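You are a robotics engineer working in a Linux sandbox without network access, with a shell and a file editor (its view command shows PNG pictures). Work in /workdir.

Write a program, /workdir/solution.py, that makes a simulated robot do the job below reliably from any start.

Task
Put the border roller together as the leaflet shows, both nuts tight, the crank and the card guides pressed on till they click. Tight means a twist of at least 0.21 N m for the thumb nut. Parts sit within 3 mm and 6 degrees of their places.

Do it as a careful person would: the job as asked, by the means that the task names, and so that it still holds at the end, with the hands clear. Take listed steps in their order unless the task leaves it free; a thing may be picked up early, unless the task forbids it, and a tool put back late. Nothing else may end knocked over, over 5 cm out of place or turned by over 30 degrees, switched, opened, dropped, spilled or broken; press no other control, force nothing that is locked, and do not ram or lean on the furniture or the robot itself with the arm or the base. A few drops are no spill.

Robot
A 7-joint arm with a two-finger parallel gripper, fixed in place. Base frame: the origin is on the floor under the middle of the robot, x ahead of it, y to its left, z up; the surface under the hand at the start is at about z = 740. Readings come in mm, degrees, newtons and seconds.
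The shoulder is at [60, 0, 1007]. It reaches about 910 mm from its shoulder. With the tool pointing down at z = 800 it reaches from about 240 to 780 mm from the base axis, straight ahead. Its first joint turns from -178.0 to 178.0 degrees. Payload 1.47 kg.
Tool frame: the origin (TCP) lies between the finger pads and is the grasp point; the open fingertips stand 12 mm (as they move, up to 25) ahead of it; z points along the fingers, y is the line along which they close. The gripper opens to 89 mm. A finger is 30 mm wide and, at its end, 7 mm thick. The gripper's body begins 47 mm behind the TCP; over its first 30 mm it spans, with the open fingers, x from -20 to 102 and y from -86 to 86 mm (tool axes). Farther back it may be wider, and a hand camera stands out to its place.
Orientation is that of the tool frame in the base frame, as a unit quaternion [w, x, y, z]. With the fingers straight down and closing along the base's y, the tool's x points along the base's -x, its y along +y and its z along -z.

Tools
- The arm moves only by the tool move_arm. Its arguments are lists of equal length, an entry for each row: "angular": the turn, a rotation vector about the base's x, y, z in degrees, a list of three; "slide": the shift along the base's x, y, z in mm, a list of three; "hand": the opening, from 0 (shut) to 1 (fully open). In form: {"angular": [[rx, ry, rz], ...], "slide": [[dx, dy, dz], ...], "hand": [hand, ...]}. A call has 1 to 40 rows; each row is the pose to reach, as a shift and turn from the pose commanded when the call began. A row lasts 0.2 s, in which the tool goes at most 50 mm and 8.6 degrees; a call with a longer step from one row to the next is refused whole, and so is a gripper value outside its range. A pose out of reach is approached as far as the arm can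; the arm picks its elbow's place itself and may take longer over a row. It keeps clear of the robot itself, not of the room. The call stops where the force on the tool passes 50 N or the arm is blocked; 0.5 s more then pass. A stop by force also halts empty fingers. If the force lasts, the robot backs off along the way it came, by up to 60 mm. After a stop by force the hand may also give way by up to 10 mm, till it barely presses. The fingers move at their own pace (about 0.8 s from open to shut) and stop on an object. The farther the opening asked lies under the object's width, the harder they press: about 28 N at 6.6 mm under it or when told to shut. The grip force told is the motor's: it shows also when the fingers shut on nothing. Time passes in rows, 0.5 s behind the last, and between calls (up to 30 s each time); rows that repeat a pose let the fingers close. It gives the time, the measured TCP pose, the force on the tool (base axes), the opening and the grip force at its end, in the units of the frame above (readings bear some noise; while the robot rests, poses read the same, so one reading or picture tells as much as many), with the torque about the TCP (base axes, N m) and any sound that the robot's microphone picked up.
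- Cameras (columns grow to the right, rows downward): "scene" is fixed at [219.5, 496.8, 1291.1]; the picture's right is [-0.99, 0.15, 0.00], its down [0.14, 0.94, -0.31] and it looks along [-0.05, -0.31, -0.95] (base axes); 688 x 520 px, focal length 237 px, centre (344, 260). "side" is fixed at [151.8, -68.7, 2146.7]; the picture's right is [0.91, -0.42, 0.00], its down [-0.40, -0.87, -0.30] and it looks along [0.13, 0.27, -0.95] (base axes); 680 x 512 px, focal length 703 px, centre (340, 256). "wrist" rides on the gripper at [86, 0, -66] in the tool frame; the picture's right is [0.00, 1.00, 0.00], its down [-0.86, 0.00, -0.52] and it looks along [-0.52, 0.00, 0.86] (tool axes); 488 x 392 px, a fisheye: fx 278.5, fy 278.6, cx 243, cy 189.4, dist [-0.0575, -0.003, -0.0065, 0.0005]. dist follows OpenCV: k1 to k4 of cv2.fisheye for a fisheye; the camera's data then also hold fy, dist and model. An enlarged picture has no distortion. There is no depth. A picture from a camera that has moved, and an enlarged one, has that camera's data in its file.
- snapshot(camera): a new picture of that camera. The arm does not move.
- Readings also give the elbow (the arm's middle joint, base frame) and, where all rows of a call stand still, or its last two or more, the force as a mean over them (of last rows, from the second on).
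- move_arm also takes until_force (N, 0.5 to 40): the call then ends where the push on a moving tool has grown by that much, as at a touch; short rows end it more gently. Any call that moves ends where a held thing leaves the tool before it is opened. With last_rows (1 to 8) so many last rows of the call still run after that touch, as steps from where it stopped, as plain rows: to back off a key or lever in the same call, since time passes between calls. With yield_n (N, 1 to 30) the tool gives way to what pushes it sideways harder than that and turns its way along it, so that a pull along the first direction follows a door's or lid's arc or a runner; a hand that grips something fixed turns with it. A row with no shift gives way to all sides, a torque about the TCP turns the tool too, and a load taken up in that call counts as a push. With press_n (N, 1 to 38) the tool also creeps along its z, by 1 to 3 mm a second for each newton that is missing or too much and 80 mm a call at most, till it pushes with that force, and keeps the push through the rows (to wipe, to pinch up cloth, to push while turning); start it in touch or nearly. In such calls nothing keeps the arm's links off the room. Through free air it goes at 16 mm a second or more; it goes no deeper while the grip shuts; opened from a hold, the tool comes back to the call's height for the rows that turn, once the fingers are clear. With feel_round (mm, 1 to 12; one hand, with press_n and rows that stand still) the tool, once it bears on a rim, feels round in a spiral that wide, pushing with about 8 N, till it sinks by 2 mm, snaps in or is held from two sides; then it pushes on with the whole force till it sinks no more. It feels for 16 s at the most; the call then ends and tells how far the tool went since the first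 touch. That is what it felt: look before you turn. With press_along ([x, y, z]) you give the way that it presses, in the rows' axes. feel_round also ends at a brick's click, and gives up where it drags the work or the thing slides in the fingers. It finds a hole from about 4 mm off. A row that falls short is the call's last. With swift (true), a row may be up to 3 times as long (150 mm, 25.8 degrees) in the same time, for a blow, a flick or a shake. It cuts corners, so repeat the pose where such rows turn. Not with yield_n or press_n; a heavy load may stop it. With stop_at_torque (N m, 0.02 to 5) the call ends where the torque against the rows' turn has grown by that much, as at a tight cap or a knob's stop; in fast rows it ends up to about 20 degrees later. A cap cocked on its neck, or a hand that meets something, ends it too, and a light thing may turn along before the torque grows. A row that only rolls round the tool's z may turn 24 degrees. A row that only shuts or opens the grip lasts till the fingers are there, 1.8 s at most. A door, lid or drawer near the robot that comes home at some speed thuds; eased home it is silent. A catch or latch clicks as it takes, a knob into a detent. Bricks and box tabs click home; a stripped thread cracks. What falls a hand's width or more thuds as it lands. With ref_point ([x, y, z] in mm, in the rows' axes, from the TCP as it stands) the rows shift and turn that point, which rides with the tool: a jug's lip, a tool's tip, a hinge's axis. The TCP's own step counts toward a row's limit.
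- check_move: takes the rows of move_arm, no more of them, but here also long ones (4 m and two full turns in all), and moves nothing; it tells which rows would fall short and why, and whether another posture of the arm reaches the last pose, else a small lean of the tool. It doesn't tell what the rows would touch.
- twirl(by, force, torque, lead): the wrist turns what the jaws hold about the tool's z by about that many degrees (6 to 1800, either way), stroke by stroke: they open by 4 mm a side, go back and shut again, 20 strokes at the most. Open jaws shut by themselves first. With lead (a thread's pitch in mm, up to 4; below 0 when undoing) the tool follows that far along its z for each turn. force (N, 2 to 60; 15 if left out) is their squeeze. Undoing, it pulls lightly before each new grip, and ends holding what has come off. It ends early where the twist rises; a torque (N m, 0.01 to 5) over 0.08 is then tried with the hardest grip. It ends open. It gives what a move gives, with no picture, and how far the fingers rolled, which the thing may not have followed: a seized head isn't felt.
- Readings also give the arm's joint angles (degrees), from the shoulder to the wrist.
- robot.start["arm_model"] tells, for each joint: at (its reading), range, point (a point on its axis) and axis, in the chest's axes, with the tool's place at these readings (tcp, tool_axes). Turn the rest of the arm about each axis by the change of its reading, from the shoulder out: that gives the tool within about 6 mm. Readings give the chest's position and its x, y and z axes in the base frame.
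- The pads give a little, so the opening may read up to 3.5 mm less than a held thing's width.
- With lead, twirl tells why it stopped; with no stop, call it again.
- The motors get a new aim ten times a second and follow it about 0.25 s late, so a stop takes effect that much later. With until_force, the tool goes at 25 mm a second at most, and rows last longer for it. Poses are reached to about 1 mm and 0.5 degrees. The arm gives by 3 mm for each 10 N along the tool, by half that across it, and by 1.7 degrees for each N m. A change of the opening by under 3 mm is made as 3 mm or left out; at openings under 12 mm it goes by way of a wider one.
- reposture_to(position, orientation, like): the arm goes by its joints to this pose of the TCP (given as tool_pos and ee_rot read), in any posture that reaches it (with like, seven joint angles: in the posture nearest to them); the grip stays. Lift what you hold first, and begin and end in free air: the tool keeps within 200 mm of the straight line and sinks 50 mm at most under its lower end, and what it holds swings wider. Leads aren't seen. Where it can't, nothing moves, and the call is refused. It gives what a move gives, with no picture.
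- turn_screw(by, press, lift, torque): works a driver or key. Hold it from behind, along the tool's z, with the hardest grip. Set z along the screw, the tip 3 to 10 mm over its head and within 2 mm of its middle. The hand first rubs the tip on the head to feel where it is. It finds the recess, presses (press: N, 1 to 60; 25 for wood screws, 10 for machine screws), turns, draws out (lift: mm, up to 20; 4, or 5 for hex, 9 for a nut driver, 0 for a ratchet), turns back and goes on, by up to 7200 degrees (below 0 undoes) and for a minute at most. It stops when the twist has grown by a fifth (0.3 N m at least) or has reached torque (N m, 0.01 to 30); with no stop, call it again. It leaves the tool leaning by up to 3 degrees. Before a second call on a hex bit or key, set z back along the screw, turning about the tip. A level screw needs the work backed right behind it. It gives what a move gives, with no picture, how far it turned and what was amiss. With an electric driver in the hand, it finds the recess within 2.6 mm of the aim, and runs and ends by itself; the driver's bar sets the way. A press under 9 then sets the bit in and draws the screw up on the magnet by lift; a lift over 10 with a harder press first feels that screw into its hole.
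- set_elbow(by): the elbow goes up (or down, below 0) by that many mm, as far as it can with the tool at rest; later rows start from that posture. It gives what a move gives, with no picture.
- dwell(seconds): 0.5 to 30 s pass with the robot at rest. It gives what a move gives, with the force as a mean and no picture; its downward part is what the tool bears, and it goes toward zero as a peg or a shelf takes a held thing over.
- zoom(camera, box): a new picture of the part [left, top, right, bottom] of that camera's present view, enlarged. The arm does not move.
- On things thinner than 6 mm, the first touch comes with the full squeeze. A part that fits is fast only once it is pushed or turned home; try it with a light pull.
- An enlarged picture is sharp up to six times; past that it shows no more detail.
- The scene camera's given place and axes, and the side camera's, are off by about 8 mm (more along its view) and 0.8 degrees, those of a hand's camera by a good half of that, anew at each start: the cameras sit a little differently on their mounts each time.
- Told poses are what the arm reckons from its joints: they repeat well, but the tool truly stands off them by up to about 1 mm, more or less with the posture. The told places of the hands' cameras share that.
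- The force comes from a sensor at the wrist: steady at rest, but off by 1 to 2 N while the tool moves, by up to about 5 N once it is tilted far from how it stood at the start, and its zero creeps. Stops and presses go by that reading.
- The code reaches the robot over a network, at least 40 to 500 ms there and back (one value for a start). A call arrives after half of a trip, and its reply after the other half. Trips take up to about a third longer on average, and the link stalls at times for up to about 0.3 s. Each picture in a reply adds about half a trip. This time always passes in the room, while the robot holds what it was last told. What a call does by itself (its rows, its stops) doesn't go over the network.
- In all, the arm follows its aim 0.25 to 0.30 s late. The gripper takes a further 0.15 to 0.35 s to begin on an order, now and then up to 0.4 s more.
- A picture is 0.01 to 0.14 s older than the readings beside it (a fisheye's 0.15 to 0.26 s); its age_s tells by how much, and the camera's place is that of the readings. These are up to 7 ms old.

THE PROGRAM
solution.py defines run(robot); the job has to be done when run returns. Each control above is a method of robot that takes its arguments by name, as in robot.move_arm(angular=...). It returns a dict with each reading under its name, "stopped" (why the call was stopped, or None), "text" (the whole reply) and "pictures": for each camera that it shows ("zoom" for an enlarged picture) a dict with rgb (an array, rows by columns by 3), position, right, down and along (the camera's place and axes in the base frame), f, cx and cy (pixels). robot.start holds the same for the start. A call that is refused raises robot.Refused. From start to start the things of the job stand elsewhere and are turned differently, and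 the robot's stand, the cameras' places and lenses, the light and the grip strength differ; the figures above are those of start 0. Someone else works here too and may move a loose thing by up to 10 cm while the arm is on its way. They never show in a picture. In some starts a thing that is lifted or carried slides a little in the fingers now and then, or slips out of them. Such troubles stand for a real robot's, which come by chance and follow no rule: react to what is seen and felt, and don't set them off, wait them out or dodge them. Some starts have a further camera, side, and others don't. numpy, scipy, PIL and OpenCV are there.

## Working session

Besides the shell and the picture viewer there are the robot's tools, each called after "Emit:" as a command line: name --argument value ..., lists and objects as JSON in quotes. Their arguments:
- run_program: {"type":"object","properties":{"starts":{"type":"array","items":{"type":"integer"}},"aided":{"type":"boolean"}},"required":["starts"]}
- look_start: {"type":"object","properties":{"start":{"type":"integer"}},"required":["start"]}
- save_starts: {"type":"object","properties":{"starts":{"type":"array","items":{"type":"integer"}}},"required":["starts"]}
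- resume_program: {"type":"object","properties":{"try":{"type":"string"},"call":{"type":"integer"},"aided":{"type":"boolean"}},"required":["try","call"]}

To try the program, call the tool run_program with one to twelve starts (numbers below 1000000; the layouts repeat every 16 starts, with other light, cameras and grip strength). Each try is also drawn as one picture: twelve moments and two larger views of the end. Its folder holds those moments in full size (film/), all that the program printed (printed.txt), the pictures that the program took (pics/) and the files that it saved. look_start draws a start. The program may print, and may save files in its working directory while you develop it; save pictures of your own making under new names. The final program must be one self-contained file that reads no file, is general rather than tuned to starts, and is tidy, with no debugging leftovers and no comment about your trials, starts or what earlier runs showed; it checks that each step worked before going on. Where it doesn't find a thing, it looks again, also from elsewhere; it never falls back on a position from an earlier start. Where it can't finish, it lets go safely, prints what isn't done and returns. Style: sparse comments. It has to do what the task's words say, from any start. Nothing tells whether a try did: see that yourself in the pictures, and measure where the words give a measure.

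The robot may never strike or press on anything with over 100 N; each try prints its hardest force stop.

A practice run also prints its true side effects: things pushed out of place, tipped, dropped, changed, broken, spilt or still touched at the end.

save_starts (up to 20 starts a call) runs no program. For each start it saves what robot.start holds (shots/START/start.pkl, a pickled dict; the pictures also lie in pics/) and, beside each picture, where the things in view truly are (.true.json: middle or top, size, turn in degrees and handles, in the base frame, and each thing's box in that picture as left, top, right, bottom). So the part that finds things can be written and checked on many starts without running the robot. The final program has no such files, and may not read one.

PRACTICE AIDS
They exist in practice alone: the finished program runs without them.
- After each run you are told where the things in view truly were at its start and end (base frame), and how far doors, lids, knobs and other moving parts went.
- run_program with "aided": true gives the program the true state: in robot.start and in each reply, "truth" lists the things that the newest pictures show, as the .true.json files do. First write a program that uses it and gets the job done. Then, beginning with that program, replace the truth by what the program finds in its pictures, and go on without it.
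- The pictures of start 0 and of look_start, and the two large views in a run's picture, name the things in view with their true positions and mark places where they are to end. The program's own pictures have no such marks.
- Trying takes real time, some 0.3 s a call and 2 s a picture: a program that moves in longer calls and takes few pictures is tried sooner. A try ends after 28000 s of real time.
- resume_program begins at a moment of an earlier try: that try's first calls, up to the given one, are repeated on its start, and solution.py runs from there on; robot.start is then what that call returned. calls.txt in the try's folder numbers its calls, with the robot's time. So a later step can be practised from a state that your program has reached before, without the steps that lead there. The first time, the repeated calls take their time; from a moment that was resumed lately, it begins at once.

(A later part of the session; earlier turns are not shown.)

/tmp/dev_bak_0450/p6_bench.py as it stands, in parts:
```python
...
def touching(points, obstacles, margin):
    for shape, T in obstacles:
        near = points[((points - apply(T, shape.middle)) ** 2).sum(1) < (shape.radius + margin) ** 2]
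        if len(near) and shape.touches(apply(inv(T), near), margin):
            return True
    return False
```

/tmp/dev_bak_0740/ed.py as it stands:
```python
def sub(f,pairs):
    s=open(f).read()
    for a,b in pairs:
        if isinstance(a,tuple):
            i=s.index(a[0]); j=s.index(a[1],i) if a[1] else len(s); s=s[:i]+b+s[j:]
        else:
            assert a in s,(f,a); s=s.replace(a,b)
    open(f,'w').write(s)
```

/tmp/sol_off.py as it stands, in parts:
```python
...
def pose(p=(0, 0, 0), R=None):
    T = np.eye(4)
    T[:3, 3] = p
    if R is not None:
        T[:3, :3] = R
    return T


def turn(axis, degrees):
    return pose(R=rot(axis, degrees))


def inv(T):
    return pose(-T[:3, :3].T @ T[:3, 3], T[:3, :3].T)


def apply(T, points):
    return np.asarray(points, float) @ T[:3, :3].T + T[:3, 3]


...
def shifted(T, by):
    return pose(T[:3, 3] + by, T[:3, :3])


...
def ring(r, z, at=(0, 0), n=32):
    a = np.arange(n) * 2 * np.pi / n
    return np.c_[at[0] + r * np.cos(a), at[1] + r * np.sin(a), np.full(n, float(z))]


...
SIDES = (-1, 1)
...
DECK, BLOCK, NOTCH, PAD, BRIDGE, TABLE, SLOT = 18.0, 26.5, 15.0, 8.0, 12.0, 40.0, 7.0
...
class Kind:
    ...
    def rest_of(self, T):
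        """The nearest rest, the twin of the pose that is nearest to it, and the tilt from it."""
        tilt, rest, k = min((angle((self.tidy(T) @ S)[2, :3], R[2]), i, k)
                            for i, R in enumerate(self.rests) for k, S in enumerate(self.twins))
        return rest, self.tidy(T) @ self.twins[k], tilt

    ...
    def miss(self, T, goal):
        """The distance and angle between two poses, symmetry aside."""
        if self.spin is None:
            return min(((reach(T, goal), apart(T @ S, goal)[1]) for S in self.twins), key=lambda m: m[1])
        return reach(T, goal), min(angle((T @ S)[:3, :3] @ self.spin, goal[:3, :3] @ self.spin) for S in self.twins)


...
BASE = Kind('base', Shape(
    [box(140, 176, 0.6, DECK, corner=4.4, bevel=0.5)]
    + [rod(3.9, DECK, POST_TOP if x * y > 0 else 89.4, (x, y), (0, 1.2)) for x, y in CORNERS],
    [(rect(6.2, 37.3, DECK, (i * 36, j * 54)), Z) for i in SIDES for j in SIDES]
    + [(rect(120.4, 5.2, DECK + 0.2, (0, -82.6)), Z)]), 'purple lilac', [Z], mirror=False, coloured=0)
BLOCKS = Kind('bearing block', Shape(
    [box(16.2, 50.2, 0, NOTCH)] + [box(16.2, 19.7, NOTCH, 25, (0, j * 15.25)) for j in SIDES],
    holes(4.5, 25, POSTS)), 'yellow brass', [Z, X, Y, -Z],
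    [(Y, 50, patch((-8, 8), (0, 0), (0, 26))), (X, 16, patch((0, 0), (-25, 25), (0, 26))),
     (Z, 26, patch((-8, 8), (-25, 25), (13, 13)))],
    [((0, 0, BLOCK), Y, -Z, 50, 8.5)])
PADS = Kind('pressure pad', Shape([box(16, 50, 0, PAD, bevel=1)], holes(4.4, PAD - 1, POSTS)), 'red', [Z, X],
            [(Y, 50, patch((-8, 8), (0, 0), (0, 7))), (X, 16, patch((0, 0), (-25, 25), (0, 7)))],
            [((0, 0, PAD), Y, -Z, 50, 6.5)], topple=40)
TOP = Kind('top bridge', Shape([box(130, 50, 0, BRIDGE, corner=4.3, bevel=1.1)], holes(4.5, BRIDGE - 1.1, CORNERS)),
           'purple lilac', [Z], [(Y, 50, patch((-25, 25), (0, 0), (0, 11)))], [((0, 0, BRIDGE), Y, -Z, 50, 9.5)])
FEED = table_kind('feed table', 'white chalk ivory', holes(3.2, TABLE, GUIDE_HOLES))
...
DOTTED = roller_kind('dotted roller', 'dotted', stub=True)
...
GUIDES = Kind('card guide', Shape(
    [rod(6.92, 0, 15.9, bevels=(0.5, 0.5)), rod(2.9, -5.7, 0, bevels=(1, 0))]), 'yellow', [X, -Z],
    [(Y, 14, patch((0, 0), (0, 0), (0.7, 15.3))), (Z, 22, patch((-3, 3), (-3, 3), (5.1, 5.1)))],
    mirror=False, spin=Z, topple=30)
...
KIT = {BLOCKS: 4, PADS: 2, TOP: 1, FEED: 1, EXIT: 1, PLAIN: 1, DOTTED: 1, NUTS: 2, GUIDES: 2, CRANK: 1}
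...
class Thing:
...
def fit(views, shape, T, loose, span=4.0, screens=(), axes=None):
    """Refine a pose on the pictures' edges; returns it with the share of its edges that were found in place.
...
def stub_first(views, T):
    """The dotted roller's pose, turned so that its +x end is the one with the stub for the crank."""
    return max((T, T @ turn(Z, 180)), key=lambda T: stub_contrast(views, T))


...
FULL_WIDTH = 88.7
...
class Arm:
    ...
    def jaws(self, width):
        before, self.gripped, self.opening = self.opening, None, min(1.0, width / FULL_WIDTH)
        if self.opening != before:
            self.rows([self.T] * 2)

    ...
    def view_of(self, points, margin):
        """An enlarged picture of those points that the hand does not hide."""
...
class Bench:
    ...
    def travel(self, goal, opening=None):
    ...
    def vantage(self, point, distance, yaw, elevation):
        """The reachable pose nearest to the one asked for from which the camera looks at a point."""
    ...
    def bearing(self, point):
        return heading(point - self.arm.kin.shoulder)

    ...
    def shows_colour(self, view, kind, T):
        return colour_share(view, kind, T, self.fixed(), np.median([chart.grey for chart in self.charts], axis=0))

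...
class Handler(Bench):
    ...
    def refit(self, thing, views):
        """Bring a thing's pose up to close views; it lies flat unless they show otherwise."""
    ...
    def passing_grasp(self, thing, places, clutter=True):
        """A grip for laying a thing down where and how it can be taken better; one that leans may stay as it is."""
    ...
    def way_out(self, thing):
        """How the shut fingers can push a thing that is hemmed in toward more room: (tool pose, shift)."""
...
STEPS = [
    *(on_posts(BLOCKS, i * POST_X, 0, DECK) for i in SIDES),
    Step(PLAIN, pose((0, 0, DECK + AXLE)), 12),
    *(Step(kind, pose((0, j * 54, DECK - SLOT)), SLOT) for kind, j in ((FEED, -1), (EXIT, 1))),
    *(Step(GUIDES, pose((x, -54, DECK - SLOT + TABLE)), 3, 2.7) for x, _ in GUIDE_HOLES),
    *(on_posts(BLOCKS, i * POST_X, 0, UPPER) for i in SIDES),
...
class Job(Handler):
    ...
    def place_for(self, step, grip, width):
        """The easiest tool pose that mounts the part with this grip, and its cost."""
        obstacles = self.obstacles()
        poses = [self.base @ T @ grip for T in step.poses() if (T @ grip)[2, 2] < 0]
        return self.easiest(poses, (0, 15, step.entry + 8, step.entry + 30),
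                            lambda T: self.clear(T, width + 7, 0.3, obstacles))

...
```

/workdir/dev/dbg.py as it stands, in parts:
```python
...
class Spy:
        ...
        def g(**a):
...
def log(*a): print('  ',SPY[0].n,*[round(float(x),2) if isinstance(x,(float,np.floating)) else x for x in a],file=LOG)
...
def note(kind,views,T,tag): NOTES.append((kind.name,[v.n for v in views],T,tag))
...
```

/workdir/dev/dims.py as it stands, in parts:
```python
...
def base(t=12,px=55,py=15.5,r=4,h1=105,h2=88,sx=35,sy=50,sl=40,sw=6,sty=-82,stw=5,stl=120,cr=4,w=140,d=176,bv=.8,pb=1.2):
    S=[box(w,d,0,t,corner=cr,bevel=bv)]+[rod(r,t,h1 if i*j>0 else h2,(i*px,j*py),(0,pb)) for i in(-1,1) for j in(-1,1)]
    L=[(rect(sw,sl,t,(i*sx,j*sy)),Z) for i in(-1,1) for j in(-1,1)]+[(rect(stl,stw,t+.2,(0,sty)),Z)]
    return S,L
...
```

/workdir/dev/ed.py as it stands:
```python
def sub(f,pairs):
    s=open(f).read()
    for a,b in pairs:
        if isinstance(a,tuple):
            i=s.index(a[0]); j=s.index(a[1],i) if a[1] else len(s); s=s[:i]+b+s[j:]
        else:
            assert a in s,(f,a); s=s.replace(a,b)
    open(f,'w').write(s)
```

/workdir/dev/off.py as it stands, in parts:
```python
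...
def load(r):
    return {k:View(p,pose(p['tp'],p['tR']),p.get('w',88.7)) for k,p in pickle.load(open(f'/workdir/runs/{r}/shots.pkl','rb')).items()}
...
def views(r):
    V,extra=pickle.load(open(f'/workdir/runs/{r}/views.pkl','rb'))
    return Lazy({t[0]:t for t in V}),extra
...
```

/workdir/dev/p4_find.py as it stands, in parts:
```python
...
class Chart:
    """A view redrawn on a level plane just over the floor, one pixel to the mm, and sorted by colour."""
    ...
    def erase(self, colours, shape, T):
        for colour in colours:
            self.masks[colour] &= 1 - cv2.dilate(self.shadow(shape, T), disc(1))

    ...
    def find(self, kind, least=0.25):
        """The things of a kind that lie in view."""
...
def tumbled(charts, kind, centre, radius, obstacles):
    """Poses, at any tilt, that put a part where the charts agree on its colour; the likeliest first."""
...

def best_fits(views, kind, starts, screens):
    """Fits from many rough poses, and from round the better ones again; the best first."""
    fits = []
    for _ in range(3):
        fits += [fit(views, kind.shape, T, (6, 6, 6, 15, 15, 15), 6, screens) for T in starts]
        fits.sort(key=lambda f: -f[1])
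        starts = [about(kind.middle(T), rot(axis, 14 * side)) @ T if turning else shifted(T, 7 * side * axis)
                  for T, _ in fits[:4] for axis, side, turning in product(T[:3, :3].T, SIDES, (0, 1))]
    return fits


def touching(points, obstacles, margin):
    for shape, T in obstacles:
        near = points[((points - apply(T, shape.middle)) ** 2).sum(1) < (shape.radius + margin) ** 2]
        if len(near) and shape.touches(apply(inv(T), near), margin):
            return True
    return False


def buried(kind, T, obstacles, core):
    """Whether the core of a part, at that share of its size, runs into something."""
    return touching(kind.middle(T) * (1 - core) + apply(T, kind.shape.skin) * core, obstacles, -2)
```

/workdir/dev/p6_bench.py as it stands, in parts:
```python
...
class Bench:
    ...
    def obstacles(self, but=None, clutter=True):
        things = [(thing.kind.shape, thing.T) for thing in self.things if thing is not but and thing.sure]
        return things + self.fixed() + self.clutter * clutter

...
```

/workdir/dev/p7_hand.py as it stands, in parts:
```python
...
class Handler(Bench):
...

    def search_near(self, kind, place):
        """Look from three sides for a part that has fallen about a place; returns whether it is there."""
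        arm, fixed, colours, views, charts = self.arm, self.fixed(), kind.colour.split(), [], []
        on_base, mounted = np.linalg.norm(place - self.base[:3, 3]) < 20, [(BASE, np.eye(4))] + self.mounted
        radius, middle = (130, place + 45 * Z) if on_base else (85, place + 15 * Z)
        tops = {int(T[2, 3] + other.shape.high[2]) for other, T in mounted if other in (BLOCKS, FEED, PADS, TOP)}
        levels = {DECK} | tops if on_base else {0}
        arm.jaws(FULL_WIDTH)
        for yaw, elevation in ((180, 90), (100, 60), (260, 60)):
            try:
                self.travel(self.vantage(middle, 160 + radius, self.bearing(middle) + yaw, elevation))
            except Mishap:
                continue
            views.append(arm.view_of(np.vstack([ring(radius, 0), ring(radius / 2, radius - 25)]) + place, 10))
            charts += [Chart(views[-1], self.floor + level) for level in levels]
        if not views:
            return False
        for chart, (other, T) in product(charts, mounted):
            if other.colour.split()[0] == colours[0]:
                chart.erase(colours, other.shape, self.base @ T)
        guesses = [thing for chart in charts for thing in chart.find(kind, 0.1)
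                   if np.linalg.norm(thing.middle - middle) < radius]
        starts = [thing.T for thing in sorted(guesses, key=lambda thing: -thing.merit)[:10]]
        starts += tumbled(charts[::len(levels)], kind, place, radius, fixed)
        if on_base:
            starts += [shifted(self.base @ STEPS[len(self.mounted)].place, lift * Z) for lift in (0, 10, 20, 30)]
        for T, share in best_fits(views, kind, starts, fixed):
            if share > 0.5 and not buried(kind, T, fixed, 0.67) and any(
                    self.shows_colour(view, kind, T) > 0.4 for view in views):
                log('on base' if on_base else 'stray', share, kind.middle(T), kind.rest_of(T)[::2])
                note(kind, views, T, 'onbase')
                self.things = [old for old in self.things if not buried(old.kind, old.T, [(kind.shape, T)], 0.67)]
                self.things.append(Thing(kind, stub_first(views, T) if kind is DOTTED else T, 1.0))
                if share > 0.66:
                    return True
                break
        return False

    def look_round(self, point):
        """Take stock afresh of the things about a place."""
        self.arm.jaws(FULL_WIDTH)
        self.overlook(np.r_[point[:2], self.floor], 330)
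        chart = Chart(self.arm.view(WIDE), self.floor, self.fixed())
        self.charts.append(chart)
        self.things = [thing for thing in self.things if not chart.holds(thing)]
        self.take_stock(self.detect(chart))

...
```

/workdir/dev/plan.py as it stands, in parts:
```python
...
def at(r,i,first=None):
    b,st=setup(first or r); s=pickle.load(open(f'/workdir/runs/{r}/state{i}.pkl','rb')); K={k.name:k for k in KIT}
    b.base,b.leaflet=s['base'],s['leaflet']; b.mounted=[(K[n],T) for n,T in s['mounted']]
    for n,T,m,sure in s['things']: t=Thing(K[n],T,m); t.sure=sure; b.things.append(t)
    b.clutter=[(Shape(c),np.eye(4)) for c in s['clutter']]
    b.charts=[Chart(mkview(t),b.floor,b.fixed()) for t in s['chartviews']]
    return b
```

View /tmp/m.png

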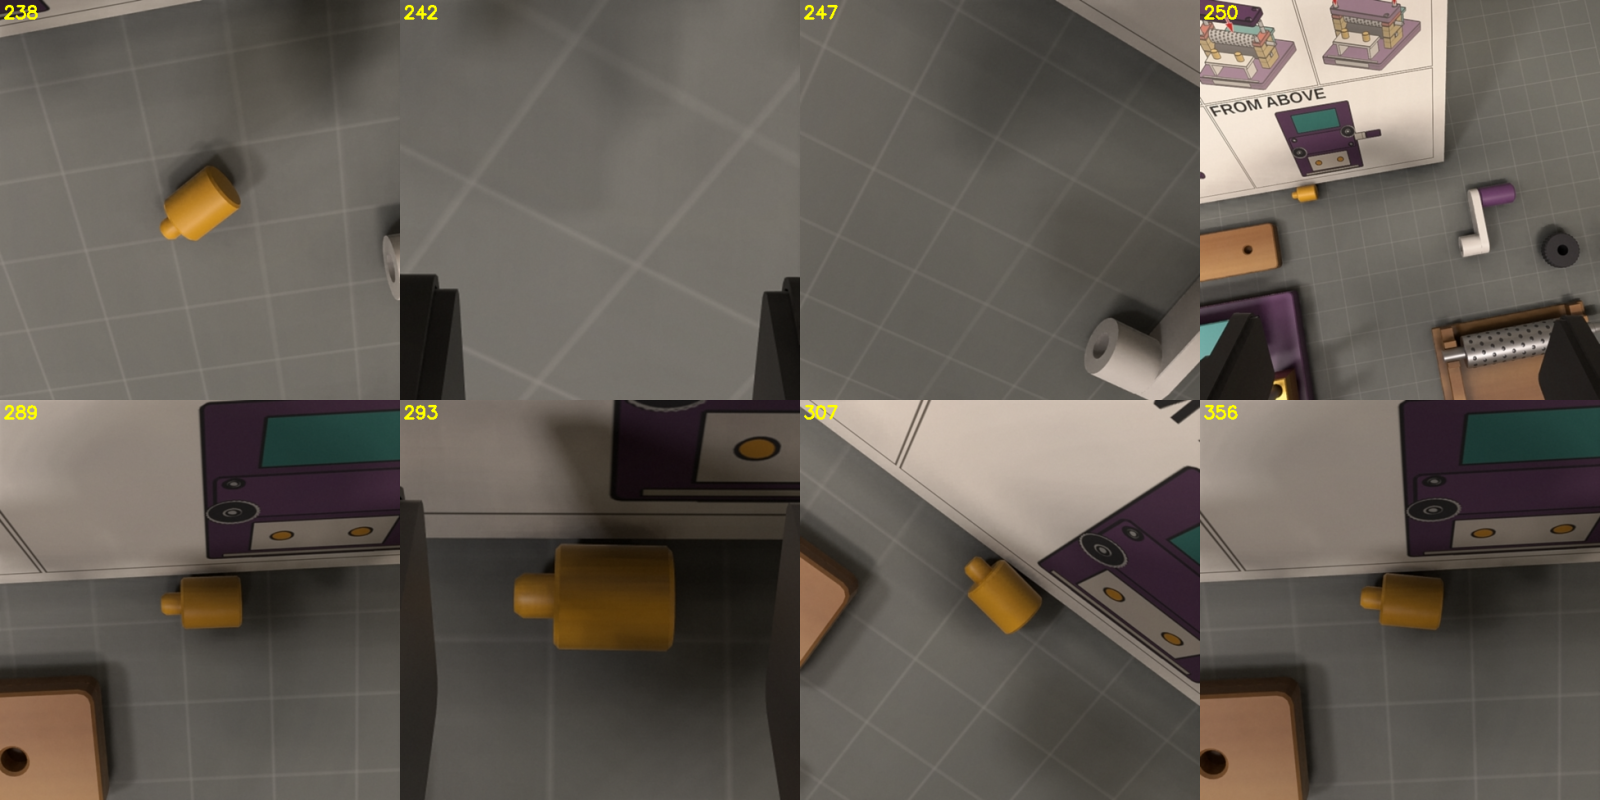

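```bash
cd /workdir/dev; cat > /tmp/a.py <<'E'
import sys; sys.path.insert(0,'/workdir/dev')
from plan import *
V,ex=views('045_start195')
b=at('045_start195',6)
th=[t for t in b.things if t.kind is GUIDES]; print([(t.middle,t.merit) for t in th])
th=min(th,key=lambda t:np.linalg.norm(t.middle-[587,430,752]))
for k in (289,307):
    T,s=b.refit(th,[V[k]]); th.T=T; print(s,th.middle,apply(inv(b.leaflet),th.middle), (inv(b.leaflet)@T)[:3,2])
    step=STEPS[6]; places=[b.place_for(step,*g)[1] for g in GUIDES.grips]
    t=time.time(); g=b.passing_grasp(th,places); print('pass',g and (inv(b.leaflet)@g.tool, inv(th.T)@g.tool),time.time()-t)
    w=b.way_out(th); print('way',w,time.time()-t)
obs=b.obstacles(th); skin=apply(th.T,GUIDES.shape.skin)
for sh,T in obs:
    print(apply(inv(b.leaflet),apply(T,sh.middle)),round(sh.radius), [m for m in (-6,-3,-1,0,2) if touching(skin,[(sh,T)],m)])
E
OMP_NUM_THREADS=1 python3 /tmp/a.py; cat p6_bench.py
```

```text
[(array([586.84, 429.7 , 752.59]), 0.674555963658272)]
0.975609756097561 [587.25 429.04 752.74] [71.09 -9.26  6.92] [ 1. -0. -0.]
pass (array([[  0.  ,   1.  ,   0.  ,  71.07],
       [  0.77,  -0.  ,   0.64, -21.47],
       [  0.64,  -0.  ,  -0.77,  30.82],
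       [  0.  ,   0.  ,   0.  ,   1.  ]]), array([[ 0.65, -0.  , -0.76, 23.78],
       [-0.76,  0.  , -0.65, 12.44],
       [-0.  ,  1.  , -0.  ,  5.1 ],
       [ 0.  ,  0.  ,  0.  ,  1.  ]])) 2.241659164428711
way None 16.08476972579956
0.9880952380952381 [587.79 430.02 752.74] [70.73 -8.2   6.92] [ 0.99 -0.13 -0.  ]
pass None 1.2615916728973389
way None 14.31403136253357
[-202.38 -105.2     5.4 ] 69 []
[ 343.26 -103.38    9.15] 17 []
[ 356.5  -352.95    3.89] 27 []
[  62.73 -338.16    3.91] 27 []
[ 238.9  -166.66   20.53] 73 []
[-380.32 -336.42   12.55] 29 []
[-353.29  -98.32   12.39] 29 []
[284.34 -98.49   9.12] 17 []
[231.85 -60.92   8.79] 40 []
[ -75.19 -180.47   30.5 ] 29 []
[  34.81 -180.35   30.5 ] 29 []
[ -20.19 -180.41   38.7 ] 64 []
[ -20.13 -234.41   31.  ] 52 []
[ -20.25 -126.41   31.  ] 52 []
[ -44.13 -234.44   56.1 ] 13 []
[ -20.19 -180.41   52.8 ] 122 []
[  0.   99.5 132.5] 278 [2]
[ -9.32 -51.22   6.5 ] 53 []
[ 245.71 -168.82   14.  ] 83 []
[ 230.91 -194.6    14.  ] 82 []
[ 167.22 -210.85    6.5 ] 43 []
[ 120.06 -442.25   14.  ] 112 []
# ---------------------------------------------------------------- the bench: what lies where, and free ways

WIDE = (118, 50, 368, 300)
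ROUNDS = ([(-270, -250), (-270, -40), (0, -90), (270, -40), (270, -250), (0, -290)],
          [(440, -280), (420, 0), (140, -60), (140, -260), (-140, -260), (-140, -60), (-420, 0), (-440, -280)])
LEVELS = ([(0, 900), (110, 700), (160, 680), (182, 660)], [(160, 560), (220, 620), (220, 500), (300, 440)])
SAFE_DEPTH = 250


class Bench:
    def __init__(self, robot):
        self.arm = Arm(robot)
        self.floor, self.base, self.leaflet = 740 + MAT, None, None
        self.things, self.clutter, self.mounted, self.charts = [], [], [], []
        self.held = None

    def fixed(self):
        items = [(kind.shape, self.base @ T) for kind, T in self.mounted]
        return items + [(shape, T) for shape, T in ((BASE.shape, self.base), (LEAFLET, self.leaflet)) if T is not None]

    def in_hand(self):
        return [(self.held.kind.shape, self.arm.T @ self.held.T)] if self.held else []

    def obstacles(self, but=None, clutter=True):
        things = [(thing.kind.shape, thing.T) for thing in self.things if thing is not but and thing.sure]
        return things + self.fixed() + self.clutter * clutter

    def clear(self, T, width, margin, obstacles, load=None, floor=None):
        """Whether the hand, and what it holds, keeps a margin from the floor and the obstacles."""
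        points = apply(T, hand(width).skin)
        if points[:, 2].min() < (self.floor + margin if floor is None else floor):
            return False
        if load is not None:
            points = np.vstack([points, apply(T @ load.T, load.kind.shape.skin)])
        return not touching(points, obstacles, margin)

    def postures(self, poses):
        """Joint angles for tool poses, and how awkward each is (infinite if out of the question)."""
        kin = self.arm.kin
        q, reached = kin.solve(poses)
        room = np.minimum(q - kin.range[:, 0], kin.range[:, 1] - q).min(1)
        cost = np.abs(q[:, 2]) / 20 + np.maximum(0, 30 - room) / 6 + np.maximum(0, -15 - q[:, 1]) / 6
        cost += np.maximum(0, 50 - q[:, 3]) / 6
        for i, joints in enumerate(kin.forward(q)[1]):
            elbow, wrist, flange = joints[3], joints[5], apply(poses[i], -200 * Z)
            links = np.vstack([np.linspace(elbow, wrist, 8), np.linspace(wrist, flange, 3)])
            if not reached[i] or room[i] < 7 or links[:, 2].min() < self.floor + 90 or not self.roomy(links):
                cost[i] = np.inf
        return q, cost

    def easiest(self, poses, lifts, allowed, extra=0.0):
        """Of tool poses, the one of least cost that is reachable and allowed at all these heights over it."""
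        if not len(poses):
            return None, np.inf
        lifted = [[shifted(T, lift * Z) for lift in lifts] for T in poses]
        cost = self.postures([T for row in lifted for T in (row[0], row[-1])])[1].reshape(-1, 2).max(1) + extra
        for i in np.argsort(cost):
            if np.isfinite(cost[i]) and all(allowed(T) for T in lifted[i]):
                return poses[i], cost[i]
        return None, np.inf

    def roomy(self, links):
        if self.leaflet is None:
            return True
        local = apply(inv(self.leaflet), links)
        return np.abs(local[:, 0]).max() < 500 and not LEAFLET.touches(local, 65)

    def exposure(self, points):
        """How far points lie out in the strip along the front edge, where a thing that falls may leave the bench."""
        return np.maximum(0, -SAFE_DEPTH - apply(inv(self.leaflet), points)[..., 1])

    def route(self, start, joints, goal, width, load, obstacles):
        """A free way, if there is one: poses, each with joint angles where the arm is to swing there."""
        kin = self.arm.kin

        def free(path, margin):
            return all(self.clear(P, width, margin, obstacles, load) for P in path)

        def straight(A, B):
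            far, turned = apart(A, B)
            n = int(max(far / 12, turned / 4)) + 1
            return free([between(A, B, i / n) for i in range(1, n)], 2)

        def swing_path(qa, qb):
            n = int(np.abs((qb - qa) * [3, 3, 2, 2, 1, 1, 1]).max() / 8) + 2
            return kin.forward(np.linspace(qa, qb, n))[0]

        def out(T):
            return np.linalg.norm((T[:3, 3] - kin.shoulder)[:2])

        def via(T, height, nearest, farthest):
            outward = unit((T[:3, 3] - kin.shoulder) * [1, 1, 0]) * (np.clip(out(T), nearest, farthest) - out(T))
            return shifted(T, outward + Z * max(0, height - T[2, 3]))

        def ways():
            inward = 0 if load is None else min(self.exposure((start @ load.T)[:3, 3]), 80)
            for levels, arched in product(LEVELS, (False, True)):
                for (height, radius), by in product(levels, (inward, 0) if inward > 15 else (0,)):
                    A, B = shifted(start, by * self.leaflet[:3, 1]) if by else start, goal
                    A, B = (via(T, self.floor + height, 300, radius) if height else T for T in (A, B))
                    ((qa,), (reached,)), ((qb,), (cost,)) = kin.solve([A], joints), self.postures([B])
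                    stops, reached = [(B, qb)], reached or not (height or by)
                    if arched and reached:
                        halfway = kin.forward([(qa + qb) / 2])[0][0]
                        M = via(halfway, max(A[2, 3], B[2, 3]) + 15, (out(A) + out(B)) / 2, 900)
                        (qm,), (reached,) = kin.solve([M], (qa + qb) / 2)
                        stops.insert(0, (M, qm))
                    if reached and np.isfinite(cost) and straight(start, A) and straight(B, goal):
                        path = np.vstack([swing_path(*pair) for pair in pairwise([qa] + [q for _, q in stops])])
                        if free(path, 15):
                            yield [(A, None)] * (reach(A, start) > 1) + stops + [(goal, None)], path

        (q,), (cost,) = self.postures([goal])
        if not np.isfinite(cost):
            return None
        if np.abs(q - joints).max() < 25 and straight(start, goal):
            return [(goal, None)]
        first = None
        for way, path in ways():
            if load is None:
                return way
            exposure = self.exposure((np.array([start, goal, *path]) @ load.T)[:, :3, 3])
            if exposure.max() < exposure[:2].max() + 20:
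                return way
            first = first or way
        return first

    def travel(self, goal, opening=None):
        arm = self.arm
        if opening is not None:
            arm.jaws(opening)
        way = self.route(arm.T, arm.joints, goal, arm.width, self.held, self.obstacles())
        if way is None:
            raise Mishap('there is no free way')
        for T, joints in way:
            if joints is None:
                arm.go(T)
            else:
                arm.swing_to(T, joints)

    def vantage(self, point, distance, yaw, elevation):
        """The reachable pose nearest to the one asked for from which the camera looks at a point."""
        options = list(product((0, 30, -30, 60, -60, 100, -100, 140, -140, 180), (0, 15, -15, 30, -30), (0, 80)))
        options = [o for o in options if 35 <= elevation + o[1] <= 110]
        obstacles = self.obstacles()
        poses = [self.arm.aim(point, distance + d, yaw + y, elevation + e) for y, e, d in options]
        T, _ = self.easiest(poses, (0,), lambda T: self.clear(T, FULL_WIDTH, 18, obstacles, self.held),
                            [abs(y) / 30 + abs(e) / 10 + d / 25 for y, e, d in options])
        if T is None:
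            raise Mishap('a place cannot be looked at')
        return T

    def bearing(self, point):
        return heading(point - self.arm.kin.shoulder)

    def overlook(self, point, distance=400):
        self.travel(self.vantage(point, distance, self.bearing(point) + 180, 95))

    def find_base(self, attempt):
        """Look down on the bench, first where the fixed camera shows purple, until the base is seen."""
        arm = self.arm
        scene = View(arm.robot.start['pictures']['scene'])
        h, s, v = cv2.split(cv2.cvtColor(cv2.GaussianBlur(scene.rgb, (0, 0), 1).astype(np.float32), cv2.COLOR_RGB2HSV))
        purple = np.argwhere((h > 258) & (h < 330) & (s > 0.25) & (v > 25))[:, ::-1]
        first = self.bearing(np.median(scene.onto(purple, self.floor), axis=0) if len(purple) > 50 else arm.T[:3, 3])
        for aside, out in ((0, 490), (0, 580), (25, 530), (-25, 530), (55, 490), (-55, 490)):
            point = np.r_[arm.kin.shoulder[:2], self.floor] + rot(Z, first + aside) @ [out, 0, 0]
            self.overlook(point)
            chart = Chart(arm.view(), self.floor)
            self.leaflet = chart.find_leaflet(arm.kin.shoulder, first + aside)
            bases = [] if self.leaflet is None else chart.find(BASE, 0.12)
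            for base in sorted(bases, key=lambda base: -base.merit):
                x, y, _ = apply(inv(self.leaflet), base.middle)
                starts = [base.raised(chart.view, rise) for rise in (0, -8, 8, -16, 16)]
                share = max(fit([chart.view], BASE.shape, T, (5, 5, 5, 1, 1, 3))[1] for T in starts)
                if abs(x) < 350 and -420 < y < -50 and share > 0.52 - 0.06 * attempt:
                    self.base = base.T
                    return chart.view
        raise Mishap('the base is not to be seen')

    def gauge(self, views, span, floor=None):
        """Bring the camera's mounting, the base's pose and the views' frames up to what the views show of the base."""
        fits = [search([view], BASE.shape, self.base, (10, 10, 6, 1, 1, 3), span) for view in views]
        good = [(view, T) for view, (T, share) in zip(views, fits) if share > 0.55]
        if len(good) < 4:
            raise Mishap('the base was not seen well')
        mount, T, error = calibrate(*zip(*good), self.arm.mount, floor)
        log('cal', [round(f[1], 2) for f in fits], mount, T[:3, 3], error)
        if error > 0.45:
            raise Mishap('the views of the base do not agree')
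        self.arm.mount, self.base = mount, T
        for view in views:
            view.frame = view.mounted(mount)

    def calibrate(self, attempt):
        """Find the base and measure it, with the camera's mounting, from near and far; returns the far views."""
        arm, near, first = self.arm, [], self.find_base(attempt)
        for yaw, elevation in ((180, 90), (110, 52), (40, 70), (250, 52), (320, 75), (200, 60)):
            middle = apply(self.base, 35 * Z)
            self.travel(self.vantage(middle, 270, self.bearing(middle) + yaw + 15 * attempt, elevation))
            near.append(arm.view_of(apply(self.base, BASE.shape.vertices), 12))
        self.gauge(near, 12)
        floor, far = self.touch_deck() - DECK, self.pass_over(0)
        self.gauge(near + far, 5, floor)
        first.frame = first.mounted(arm.mount)
        leaflet = Chart(first, floor).find_leaflet(arm.kin.shoulder, heading(self.leaflet[:, 1]))
        self.leaflet = self.leaflet if leaflet is None else leaflet
        T = max((fit(near, BASE.shape, self.base @ turn(Z, yaw), (1, 1, 1, 0.2, 0.2, 0.5), 1.5) for yaw in (0, 180)),
                key=lambda f: f[1])[0]
        self.floor, self.base = floor, pose([*T[:2, 3], floor], rot(Z, heading(T[:, 0])))
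        return far

    def touch_deck(self):
        """The height of the base's top, felt with the shut fingers."""
        arm, frame = self.arm, pose(self.base[:3, 3], rot(Z, heading(self.base[:, 0])))
        poses = [frame @ grip_pose((0, i * 62, DECK + 8), j * X, -Z, 0, 0) for i in SIDES for j in SIDES]
        above, _ = self.easiest(poses, (0, 60, 110), lambda T: self.clear(T, 0, 4, self.obstacles()))
        if above is None:
            raise Mishap('the base is out of reach')
        self.travel(shifted(above, 110 * Z))
        arm.jaws(0)
        arm.go(shifted(above, 25 * Z))
        if not arm.feel(-50 * Z, 2, 1.5):
            raise Mishap('the base was not felt')
        height = arm.T[2, 3] - finger_reach(0)
        arm.rise(110)
        arm.jaws(FULL_WIDTH)
        return height

    def check_base(self, span=3.0):
        """Measure the base from where the arm stands; returns whether it is about where it was."""
        view = self.arm.view_of(apply(self.base, BASE.shape.vertices), 5)
        loose = (span, span, 0.1, 0.03, 0.03, span / 3)

        def measure(T, span):
            screens = [(kind.shape, T @ place) for kind, place in self.mounted] + self.in_hand()
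            return fit([view], BASE.shape, T, loose, span, screens)

        T, share = measure(self.base, span)
        if share < 0.75:
            parts = [apply(place, solid) for kind, place in self.mounted for solid in kind.shape.solids]
            whole = Shape(BASE.shape.solids + parts, BASE.shape.lines)
            starts = [T] + [self.base @ pose(shift) for far in (4, 8, 13, 19) for shift in ring(far, 0, n=8)]
            moved, other = max((fit([view], whole, P, loose, 3, self.in_hand()) for P in starts), key=lambda f: f[1])
            if other > 0.45 and (share < 0.5 or reach(moved, T) > 2):
                T, share = max(measure(moved, 1.5), (moved, min(other, 0.5)), key=lambda f: f[1])
        log('base', round(share, 2), offset(self.base, T))
        note(BASE, [view], T, 'base')
        if share > 0.45:
            self.base = pose([*T[:2, 3], self.floor], rot(Z, heading(T[:, 0])))
        return share > 0.45

    def refind_base(self):
        """Look down on the base, and for it if it was moved."""
        for aside in (0, 60, -60):
            self.travel(self.vantage(apply(self.base, 20 * Z), 370, self.bearing(self.base[:3, 3]) + 180 + aside, 85))
            if self.check_base(5):
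                return
            was = self.base
            for base in Chart(self.arm.view(), self.floor, self.in_hand()).find(BASE):
                T = min((base.T @ turn(Z, yaw) for yaw in (0, 180)), key=lambda T: apart(T, was)[1])
                self.base = pose([*T[:2, 3], self.floor], rot(Z, heading(T[:, 0])))
                if self.check_base(10) and self.check_base():
                    return
            self.base = was
        raise Mishap('the base is not to be seen')

    def pass_over(self, attempt):
        """Views of the whole bench, from other places at each attempt."""
        views = []
        self.arm.jaws(FULL_WIDTH)
        for place in ROUNDS[attempt % 2]:
            self.overlook(apply(self.leaflet, [*place, 0]), 380 - 25 * (attempt % 3))
            views.append(self.arm.view(WIDE))
        return views

    def survey(self, views):
        """List afresh the loose parts that views of the whole bench show."""
        self.leaflet, self.things, self.clutter, found = fit_leaflet(views, self.leaflet), [], [], []
        self.charts = [Chart(view, self.floor, self.fixed()) for view in views]
        for chart in self.charts:
            found += self.detect(chart)
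            self.note_clutter(chart)
        self.take_stock(found)

    def shows_colour(self, view, kind, T):
        return colour_share(view, kind, T, self.fixed(), np.median([chart.grey for chart in self.charts], axis=0))

    def wanted(self, kind):
        return KIT[kind] - sum(mounted is kind for mounted, _ in self.mounted)

    def detect(self, chart, kinds=KIT):
        return [thing for kind in kinds if self.wanted(kind) for thing in chart.find(kind)]

    def take_stock(self, found):
        """Add the best of overlapping finds to the list of things."""
        for thing in sorted(found, key=lambda thing: -thing.merit * thing.kind.shape.radius ** 0.3):
            others = [(other.kind.shape, other.T) for other in self.things]
            core = (thing.middle + 3 * apply(thing.T, thing.kind.shape.skin)) / 4
            if not touching(core, others, 0) and self.within_reach(thing.middle):
                thing.sure = sum(other.kind is thing.kind for other in self.things) < self.wanted(thing.kind)
                self.things.append(thing)

    def within_reach(self, point):
        return 170 < np.linalg.norm((point - self.arm.kin.shoulder)[:2]) < 950

    def note_clutter(self, chart):
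        """Wooden things, the roller cradle among them, are obstacles."""
        wood = closed(cv2.morphologyEx(chart.masks['wood'], cv2.MORPH_OPEN, disc(2)), 8)
        for contour in cv2.findContours(wood, cv2.RETR_EXTERNAL, cv2.CHAIN_APPROX_SIMPLE)[0]:
            frame = cv2.minAreaRect(contour)
            if 20 < min(frame[1]) and max(frame[1]) < 170 and cv2.contourArea(contour) > 900:
                corners = chart.place(cv2.approxPolyDP(cv2.convexHull(contour), 1, True)[:, 0])
                height = 28 if min(frame[1]) > 60 else 13
                self.clutter.append((Shape([np.vstack([corners - 10 * Z, corners + (height - 10) * Z])]), np.eye(4)))
```

```bash
cd /workdir/runs; nproc; grep -H -E " (on base|stray) " */log.txt | cut -c1-170; cat ../dev/dbg.py
```

```text
2
020_start13/log.txt:   569 on base 0.8 [ 518.2  -122.13  802.64] (0, 3.5320082831323187)
026_start24/log.txt:   585 on base 0.58 [520.25 289.55 809.55] (1, 9.72503817486788)
026_start26/log.txt:   329 on base 0.61 [434.78 336.23 804.77] (0, 0.5927565537123427)
028_start23/log.txt:   148 on base 0.82 [442.38 128.61 777.46] (0, 0.11785140965788543)
029_start104/log.txt:   547 on base 0.63 [535.74 274.22 775.75] (1, 0.769592555361451)
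030_start107/log.txt:   508 on base 0.93 [529.37 181.24 766.99] (1, 60.98672566710936)
030_start107/log.txt:   547 on base 0.89 [529.22 181.07 767.33] (1, 60.58152253536236)
030_start107/log.txt:   622 on base 0.94 [529.32 181.32 767.61] (1, 60.87515650649776)
031_start107/log.txt:   508 on base 0.93 [529.42 181.13 767.22] (1, 60.79427148065761)
031_start107/log.txt:   547 on base 0.91 [529.33 181.24 766.94] (1, 60.82929992189374)
032_start110/log.txt:   145 stray 0.52 [341.69 503.   757.78] (0, 0.2501461349769766)
032_start110/log.txt:   166 stray 0.78 [407.48 614.21 785.12] (0, 54.11936149625593)
032_start111/log.txt:   513 stray 0.7 [739.4  178.5  766.02] (0, 0.13023743170234645)
032_start114/log.txt:   318 on base 0.79 [363.14 395.81 753.89] (0, 1.9478100473635622)
032_start117/log.txt:   278 stray 0.75 [488.55 441.72 773.93] (3, 26.85321580396217)
033_start123/log.txt:   330 on base 0.74 [381.43 336.51 756.17] (1, 2.231867321007846)
033_start126/log.txt:   316 stray 0.89 [412.35 528.49 754.69] (0, 1.1683498644625272)
033_start126/log.txt:   379 stray 0.88 [412.31 528.4  754.66] (0, 0.23122099658601394)
033_start130/log.txt:   214 stray 0.86 [244.49 380.57 766.44] (0, 0.12181590604799448)
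033_start130/log.txt:   463 stray 0.78 [ 72.13 589.42 758.05] (0, 10.27127790733487)
034_start132/log.txt:   724 on base 0.87 [400.52 424.58 755.01] (1, 1.5129424569501901)
034_start139/log.txt:   387 on base 0.92 [458.82 318.45 809.77] (0, 90.10628595603823)
036_start143/log.txt:   77 on base 0.73 [404.62 384.58 760.14] (0, 1.3439696254059803)
039_start163/log.txt:   575 stray 0.69 [330.92 565.41 751.93] (0, 1.9037950126952077)
039_start163/log.txt:   645 stray 0.78 [330.71 565.46 752.13] (0, 0.6243443888127211)
040_start163/log.txt:   164 on base 0.74 [341.91 325.54 784.22] (2, 1.2833802232402054)
040_start166/log.txt:   504 on base 0.81 [ 320.55 -190.57  757.82] (1, 43.921595317538674)
040_start170/log.txt:   698 on base 0.77 [492.24 257.3  755.24] (0, 1.225121137440748)
045_start190/log.txt:   436 stray 0.68 [-30.24 550.19 759.42] (0, 1.3675112880878877)
045_start190/log.txt:   698 on base 0.79 [330.23 368.61 755.14] (0, 0.47314192044044434)
045_start195/log.txt:   353 stray 0.88 [587.36 429.63 752.58] (0, 3.8308728774581744)
045_start195/log.txt:   418 stray 0.84 [587.6  429.72 752.91] (0, 3.4377304915203415)
import pickle,time as _t,traceback,os
np.set_printoptions(suppress=True,linewidth=170,precision=2)
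class Spy:
    def __init__(s,robot): s.r=robot; s.start=robot.start; s.Refused=robot.Refused; s.n=0; s.truth=robot.start.get('truth',[]); s.pics=0
    def __getattr__(s,name):
        f=getattr(s.r,name)
        def g(**a):
            s.n+=1
            if s.n==1400: raise RuntimeError('too long')
            try: r=f(**a)
            except s.Refused as e:
                log('REFUSED',name,str(e)[:200]); raise
            if r.get('truth'): s.truth=r['truth']
            if r.get('stopped') and 'as much as was asked' not in r['stopped'] and name!='twirl' and 'feel_round' not in a: log('STOP',name,r['stopped'][:160],r['tool_pos'],r['width'])
            if r.get('heard') and r['heard']!='snap': log('HEARD',r['heard'])
            return r
        return g
VIEWS=[]
_view=Arm.view
def view(self,box=None):
    v=_view(self,box); VIEWS.append((self.robot.n,cv2.imencode('.png',v.rgb)[1],v.f,v.c,v.dist,v.frame,v.told,v.tool,self.width)); v.n=self.robot.n; return v
Arm.view=view
def dump(extra=None): pickle.dump((VIEWS,extra),open('views.pkl','wb'))
SPY=[None]
LOG=open('log.txt','w',buffering=1)
def log(*a): print('  ',SPY[0].n,*[round(float(x),2) if isinstance(x,(float,np.floating)) else x for x in a],file=LOG)
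def truth(name,near):
    c=[x for x in SPY[0].truth if x['name']==name]
    return min(c,key=lambda x:np.linalg.norm(np.array(x['centre'])-near)) if c else None
def save_state(j,i):
    pickle.dump(dict(mount=j.arm.mount,camera=j.arm.camera,floor=j.floor,base=j.base,leaflet=j.leaflet,things=[(t.kind.name,t.T,t.merit,t.sure) for t in j.things],clutter=[c.solids for c,_ in j.clutter],mounted=[(k.name,T) for k,T in j.mounted],charts=[(c.view.n) for c in j.charts],call=SPY[0].n),open(f'state{i}.pkl','wb'))
NOTES=[]
def note(kind,views,T,tag): NOTES.append((kind.name,[v.n for v in views],T,tag))
def dump(extra=None): pickle.dump((VIEWS,extra),open('views.pkl','wb')); pickle.dump(NOTES,open('notes.pkl','wb'))
def load_state(j,path):
    s=pickle.load(open(path,'rb')); K={k.name:k for k in KIT}
    j.arm.mount,j.arm.camera,j.floor,j.base,j.leaflet=[s[k] for k in ('mount','camera','floor','base','leaflet')]
    j.things=[]
    for n,T,m,sure in s['things']: t=Thing(K[n],T,m); t.sure=sure; j.things.append(t)
    j.clutter=[(Shape(c),np.eye(4)) for c in s['clutter']]; j.mounted=[(K[n],T) for n,T in s['mounted']]
    for n,rgb,f,c,dist,frame,told,tool,w in s['chartviews']:
        v=View(dict(rgb=rgb if rgb.ndim==3 else cv2.imdecode(rgb,1),f=f[0],fy=f[1],cx=c[0],cy=c[1],position=told[:3,3],right=told[:3,0],down=told[:3,1],along=told[:3,2]),tool,w)
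        v.c,v.dist,v.frame,v.n=c,dist,frame,n; j.charts.append(Chart(v,j.floor,j.fixed())); VIEWS.append((v.n,rgb,f,c,dist,frame,told,tool,w))
    j.arm.opening=s['opening']; SPY[0].n=s['call']
def save_state(j,i):
    ns=[c.view.n for c in j.charts]
    pickle.dump(dict(mount=j.arm.mount,camera=j.arm.camera,floor=j.floor,base=j.base,leaflet=j.leaflet,things=[(t.kind.name,t.T,t.merit,t.sure) for t in j.things],clutter=[c.solids for c,_ in j.clutter],mounted=[(k.name,T) for k,T in j.mounted],chartviews=[v for v in VIEWS if v[0] in ns],opening=j.arm.opening,call=SPY[0].n),open(f'state{i}.pkl','wb'))
def said(r):
    skip=('time','tool_pos','ee_rot','contact_force','moment','width','grip_force','joint','elbow','chest','mean force','truth','pictures')
    return ' | '.join(l[:260] for l in r['text'].split('\n') if l and not l.startswith(skip))+' '+str({k:v for k,v in r.items() if not k.startswith(skip+('text','stopped'))})[:200]
```

```bash
cd /workdir/dev; cp -r /workdir/dev /tmp/dev_bak_0810; cat > /tmp/e.py <<'E'
import sys; sys.path.insert(0,'/workdir/dev')
from ed import sub
sub('/workdir/dev/p7_hand.py',[(('    def search_near(','    def look_round('),'''    def search_near(self, kind, place):
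        """Look from three sides for a part that has fallen about a place; returns whether it is there."""
        arm, views, on_base = self.arm, [], np.linalg.norm(place - self.base[:3, 3]) < 20
        radius, middle = (130, place + 45 * Z) if on_base else (85, place + 15 * Z)
        arm.jaws(FULL_WIDTH)
        for yaw, elevation in ((180, 90), (100, 60), (260, 60)):
            try:
                self.travel(self.vantage(middle, 160 + radius, self.bearing(middle) + yaw, elevation))
            except Mishap:
                continue
            views.append(arm.view_of(np.vstack([ring(radius, 0), ring(radius / 2, radius - 25)]) + place, 10))
        T, share = self.make_out(kind, views, place, radius, on_base) if views else (None, 0)
        if share > 0.5:
            log('on base' if on_base else 'stray', share, kind.middle(T), kind.rest_of(T)[::2])
            note(kind, views, T, 'onbase')
            self.things = [old for old in self.things if not buried(old.kind, old.T, [(kind.shape, T)], 0.67)]
            self.things.append(Thing(kind, stub_first(views, T) if kind is DOTTED else T, 1.0))
        return share > (0.58 if kind is FEED else 0.66)

    def make_out(self, kind, views, place, radius, on_base):
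        """The likeliest pose, at any tilt, of a part about a place, and the share of its edges found."""
        fixed, colours, mounted = self.fixed(), kind.colour.split(), [(BASE, np.eye(4))] + self.mounted
        tops = {int(T[2, 3] + other.shape.high[2]) for other, T in mounted if other in (BLOCKS, FEED, PADS, TOP)}
        levels = {DECK} | tops if on_base else {0}
        charts = [Chart(view, self.floor + level) for view in views for level in levels]
        for chart, (other, T) in product(charts, mounted):
            if other.colour.split()[0] == colours[0]:
                chart.erase(colours, other.shape, self.base @ T)
        guesses = [thing for chart in charts for thing in chart.find(kind, 0.1)
                   if np.linalg.norm((thing.middle - place)[:2]) < radius]
        starts = [thing.T for thing in sorted(guesses, key=lambda thing: -thing.merit)[:10]]
        starts += tumbled(charts[::len(levels)], kind, place, radius, fixed)
        if on_base:
            starts += [shifted(self.base @ STEPS[len(self.mounted)].place, lift * Z) for lift in (0, 10, 20, 30)]

        def likely(T):
            return any(self.shows_colour(view, kind, T) > 0.4 for view in views)

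        return next(((T, share) for T, share in best_fits(views, kind, starts, fixed, likely)
                     if not buried(kind, T, fixed, 0.67) and likely(T)), (None, 0))

''')])
sub('/workdir/dev/p4_find.py',[(('def best_fits(','def touching('),'''def best_fits(views, kind, starts, screens, likely):
    """Fits from many rough poses, and from round the better of the likely ones again; the best first."""
    fits, tried = [], []
    moves = [pose(7 * side * axis) for axis, side in product(np.eye(3), SIDES)]
    moves += [turn(axis, by) for axis, by in product(np.eye(3), (-14, 14, -35, 35, 180))]
    for attempt in range(6):
        fits += [fit(views, kind.shape, T, (6, 6, 6, 15, 15, 15), 6, screens) for T in starts]
        fits.sort(key=lambda f: -f[1])
        if attempt > 1 and fits and fits[0][1] > 0.6:
            break
        starts = []
        for T, _ in fits[:60]:
            new = all((np.array(kind.miss(T, other)) > (4, 8)).any() for other in tried)
            if new and len(starts) < 4 * len(moves) and likely(T):
                tried.append(T)
                starts += [T @ pose(kind.shape.middle) @ move @ pose(-kind.shape.middle) for move in moves]
    return fits


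''')])
E
python3 /tmp/e.py; cat > /workdir/dev/seek.py <<'E'
import sys; sys.path.insert(0,'/workdir/dev')
from plan import *
import re
K={k.name:k for k in KIT}
def stepof(r,n):
    s=0
    for l in open(f'/workdir/runs/{r}/log.txt'):
        m=re.match(r'STEP (\d+) .* (\d+) \d+$',l)
        if m and int(m[2])<=n: s=int(m[1])
    return s
def cases():
    out=[]
    for f in sorted(glob.glob('/workdir/runs/0[3-9]*/notes.pkl')):
        r=f.split('/')[-2]
        if not os.path.exists(f'/workdir/runs/{r}/state0.pkl'): continue
        L=[l for l in open(f'/workdir/runs/{r}/log.txt') if ' on base ' in l or ' stray ' in l]
        for (k,ns,T,tag),l in zip([x for x in pickle.load(open(f,'rb')) if x[3]=='onbase'],L): out.append((r,k,ns,T,' on base ' in l,0,l.split('[')[0].strip()))
    return out
def one(c):
    r,k,ns,T,onb,seed,was=c; cv2.setNumThreads(1); kind=K[k]
    V,_=views(r); b=at(r,stepof(r,ns[0])); vs=[V[n] for n in ns]; rng=np.random.default_rng(seed)
    place=b.base[:3,3] if onb else np.r_[kind.middle(T)[:2]+rng.uniform(-20,20,2),b.floor]
    t=time.time(); P,s=b.make_out(kind,vs,place,130 if onb else 85,onb)
    return f'{r} {k} {ns} [{was}] -> {s:.2f} '+(f'{np.array(kind.miss(P,T)).round(1)} {kind.rest_of(P)[0]}' if P is not None else '')+f' {time.time()-t:.0f}s'
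if __name__=='__main__':
    T=pickle.load(open('/tmp/F.pkl','rb'))[0][0]; r='045_start191'
    C=[(r,'feed table',[215,218,222],T,False,s,'') for s in range(6)]+[(r,'feed table',[205,208,212],T,True,0,''),(r,'feed table',[205,208,212],T,False,0,'')]
    if 'all' in sys.argv: C+=cases()
    with Pool(2) as p:
        for o in p.imap(one,C): print(o,flush=True)
E
OMP_NUM_THREADS=1 python3 seek.py
```

```text
045_start191 feed table [215, 218, 222] [] -> 0.63 [0. 0.] 3 27s
045_start191 feed table [215, 218, 222] [] -> 0.63 [0. 0.] 3 28s
045_start191 feed table [215, 218, 222] [] -> 0.62 [0. 0.] 3 26s
045_start191 feed table [215, 218, 222] [] -> 0.63 [0. 0.] 3 26s
045_start191 feed table [215, 218, 222] [] -> 0.62 [0. 0.] 3 28s
045_start191 feed table [215, 218, 222] [] -> 0.62 [0. 0.] 3 28s
045_start191 feed table [205, 208, 212] [] -> 0.71 [0.4 0.6] 3 34s
045_start191 feed table [205, 208, 212] [] -> 0.69 [0.5 0.5] 3 27s
```

```bash
cd /workdir/dev; OMP_NUM_THREADS=1 timeout 560 python3 seek.py all 2>&1 | tail -n +9
```

```text
032_start110 plain roller [138, 141, 145] [145 stray 0.52] -> 0.22 [17.8 27. ] 0 33s
032_start110 plain roller [158, 161, 166] [166 stray 0.78] -> 0.34 [33.8 17.5] 0 30s
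032_start111 dotted roller [506, 509, 513] [513 stray 0.7] -> 0.69 [0.  0.1] 0 29s
032_start114 card guide [311, 314, 318] [318 on base 0.79] -> 0.80 [ 0.8 10.2] 0 17s
032_start117 exit table [271, 274, 278] [278 stray 0.75] -> 0.74 [0.  0.1] 3 27s
033_start123 bearing block [323, 326, 330] [330 on base 0.74] -> 0.75 [0.1 0.2] 1 22s
033_start126 card guide [308, 311, 316] [316 stray 0.89] -> 0.85 [0.2 0.3] 0 16s
033_start126 card guide [371, 374, 379] [379 stray 0.88] -> 0.87 [0.1 0.1] 0 17s
033_start130 feed table [207, 210, 214] [214 stray 0.86] -> 0.86 [0. 0.] 0 30s
033_start130 bearing block [456, 459, 463] [463 stray 0.78] -> 0.78 [0. 0.] 0 22s
034_start132 crank [717, 720, 724] [724 on base 0.87] -> 0.87 [0. 0.] 1 48s
034_start139 card guide [380, 383, 387] [387 on base 0.92] -> 0.92 [0.3 1.5] 0 18s
036_start143 bearing block [70, 73, 77] [77 on base 0.73] -> 0.76 [0.1 0.1] 0 15s
039_start163 top bridge [568, 571, 575] [575 stray 0.69] -> 0.71 [ 10.9 179.9] 0 28s
039_start163 top bridge [638, 641, 645] [645 stray 0.78] -> 0.78 [0.1 0.6] 0 28s
040_start163 feed table [157, 160, 164] [164 on base 0.74] -> 0.74 [0. 0.] 2 26s
040_start166 thumb nut [497, 500, 504] [504 on base 0.81] -> 0.84 [0.1 0.6] 1 31s
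040_start170 thumb nut [691, 694, 698] [698 on base 0.77] -> 0.74 [0.6 2.6] 0 34s
045_start190 bearing block [429, 432, 436] [436 stray 0.68] -> 0.68 [0.  0.1] 0 20s
045_start190 crank [691, 694, 698] [698 on base 0.79] -> 0.78 [0.5 2. ] 0 53s
045_start195 card guide [345, 348, 353] [353 stray 0.88] -> 0.87 [0.3 0.4] 0 17s
045_start195 card guide [410, 413, 418] [418 stray 0.84] -> 0.85 [0.2 1.3] 0 18s
```

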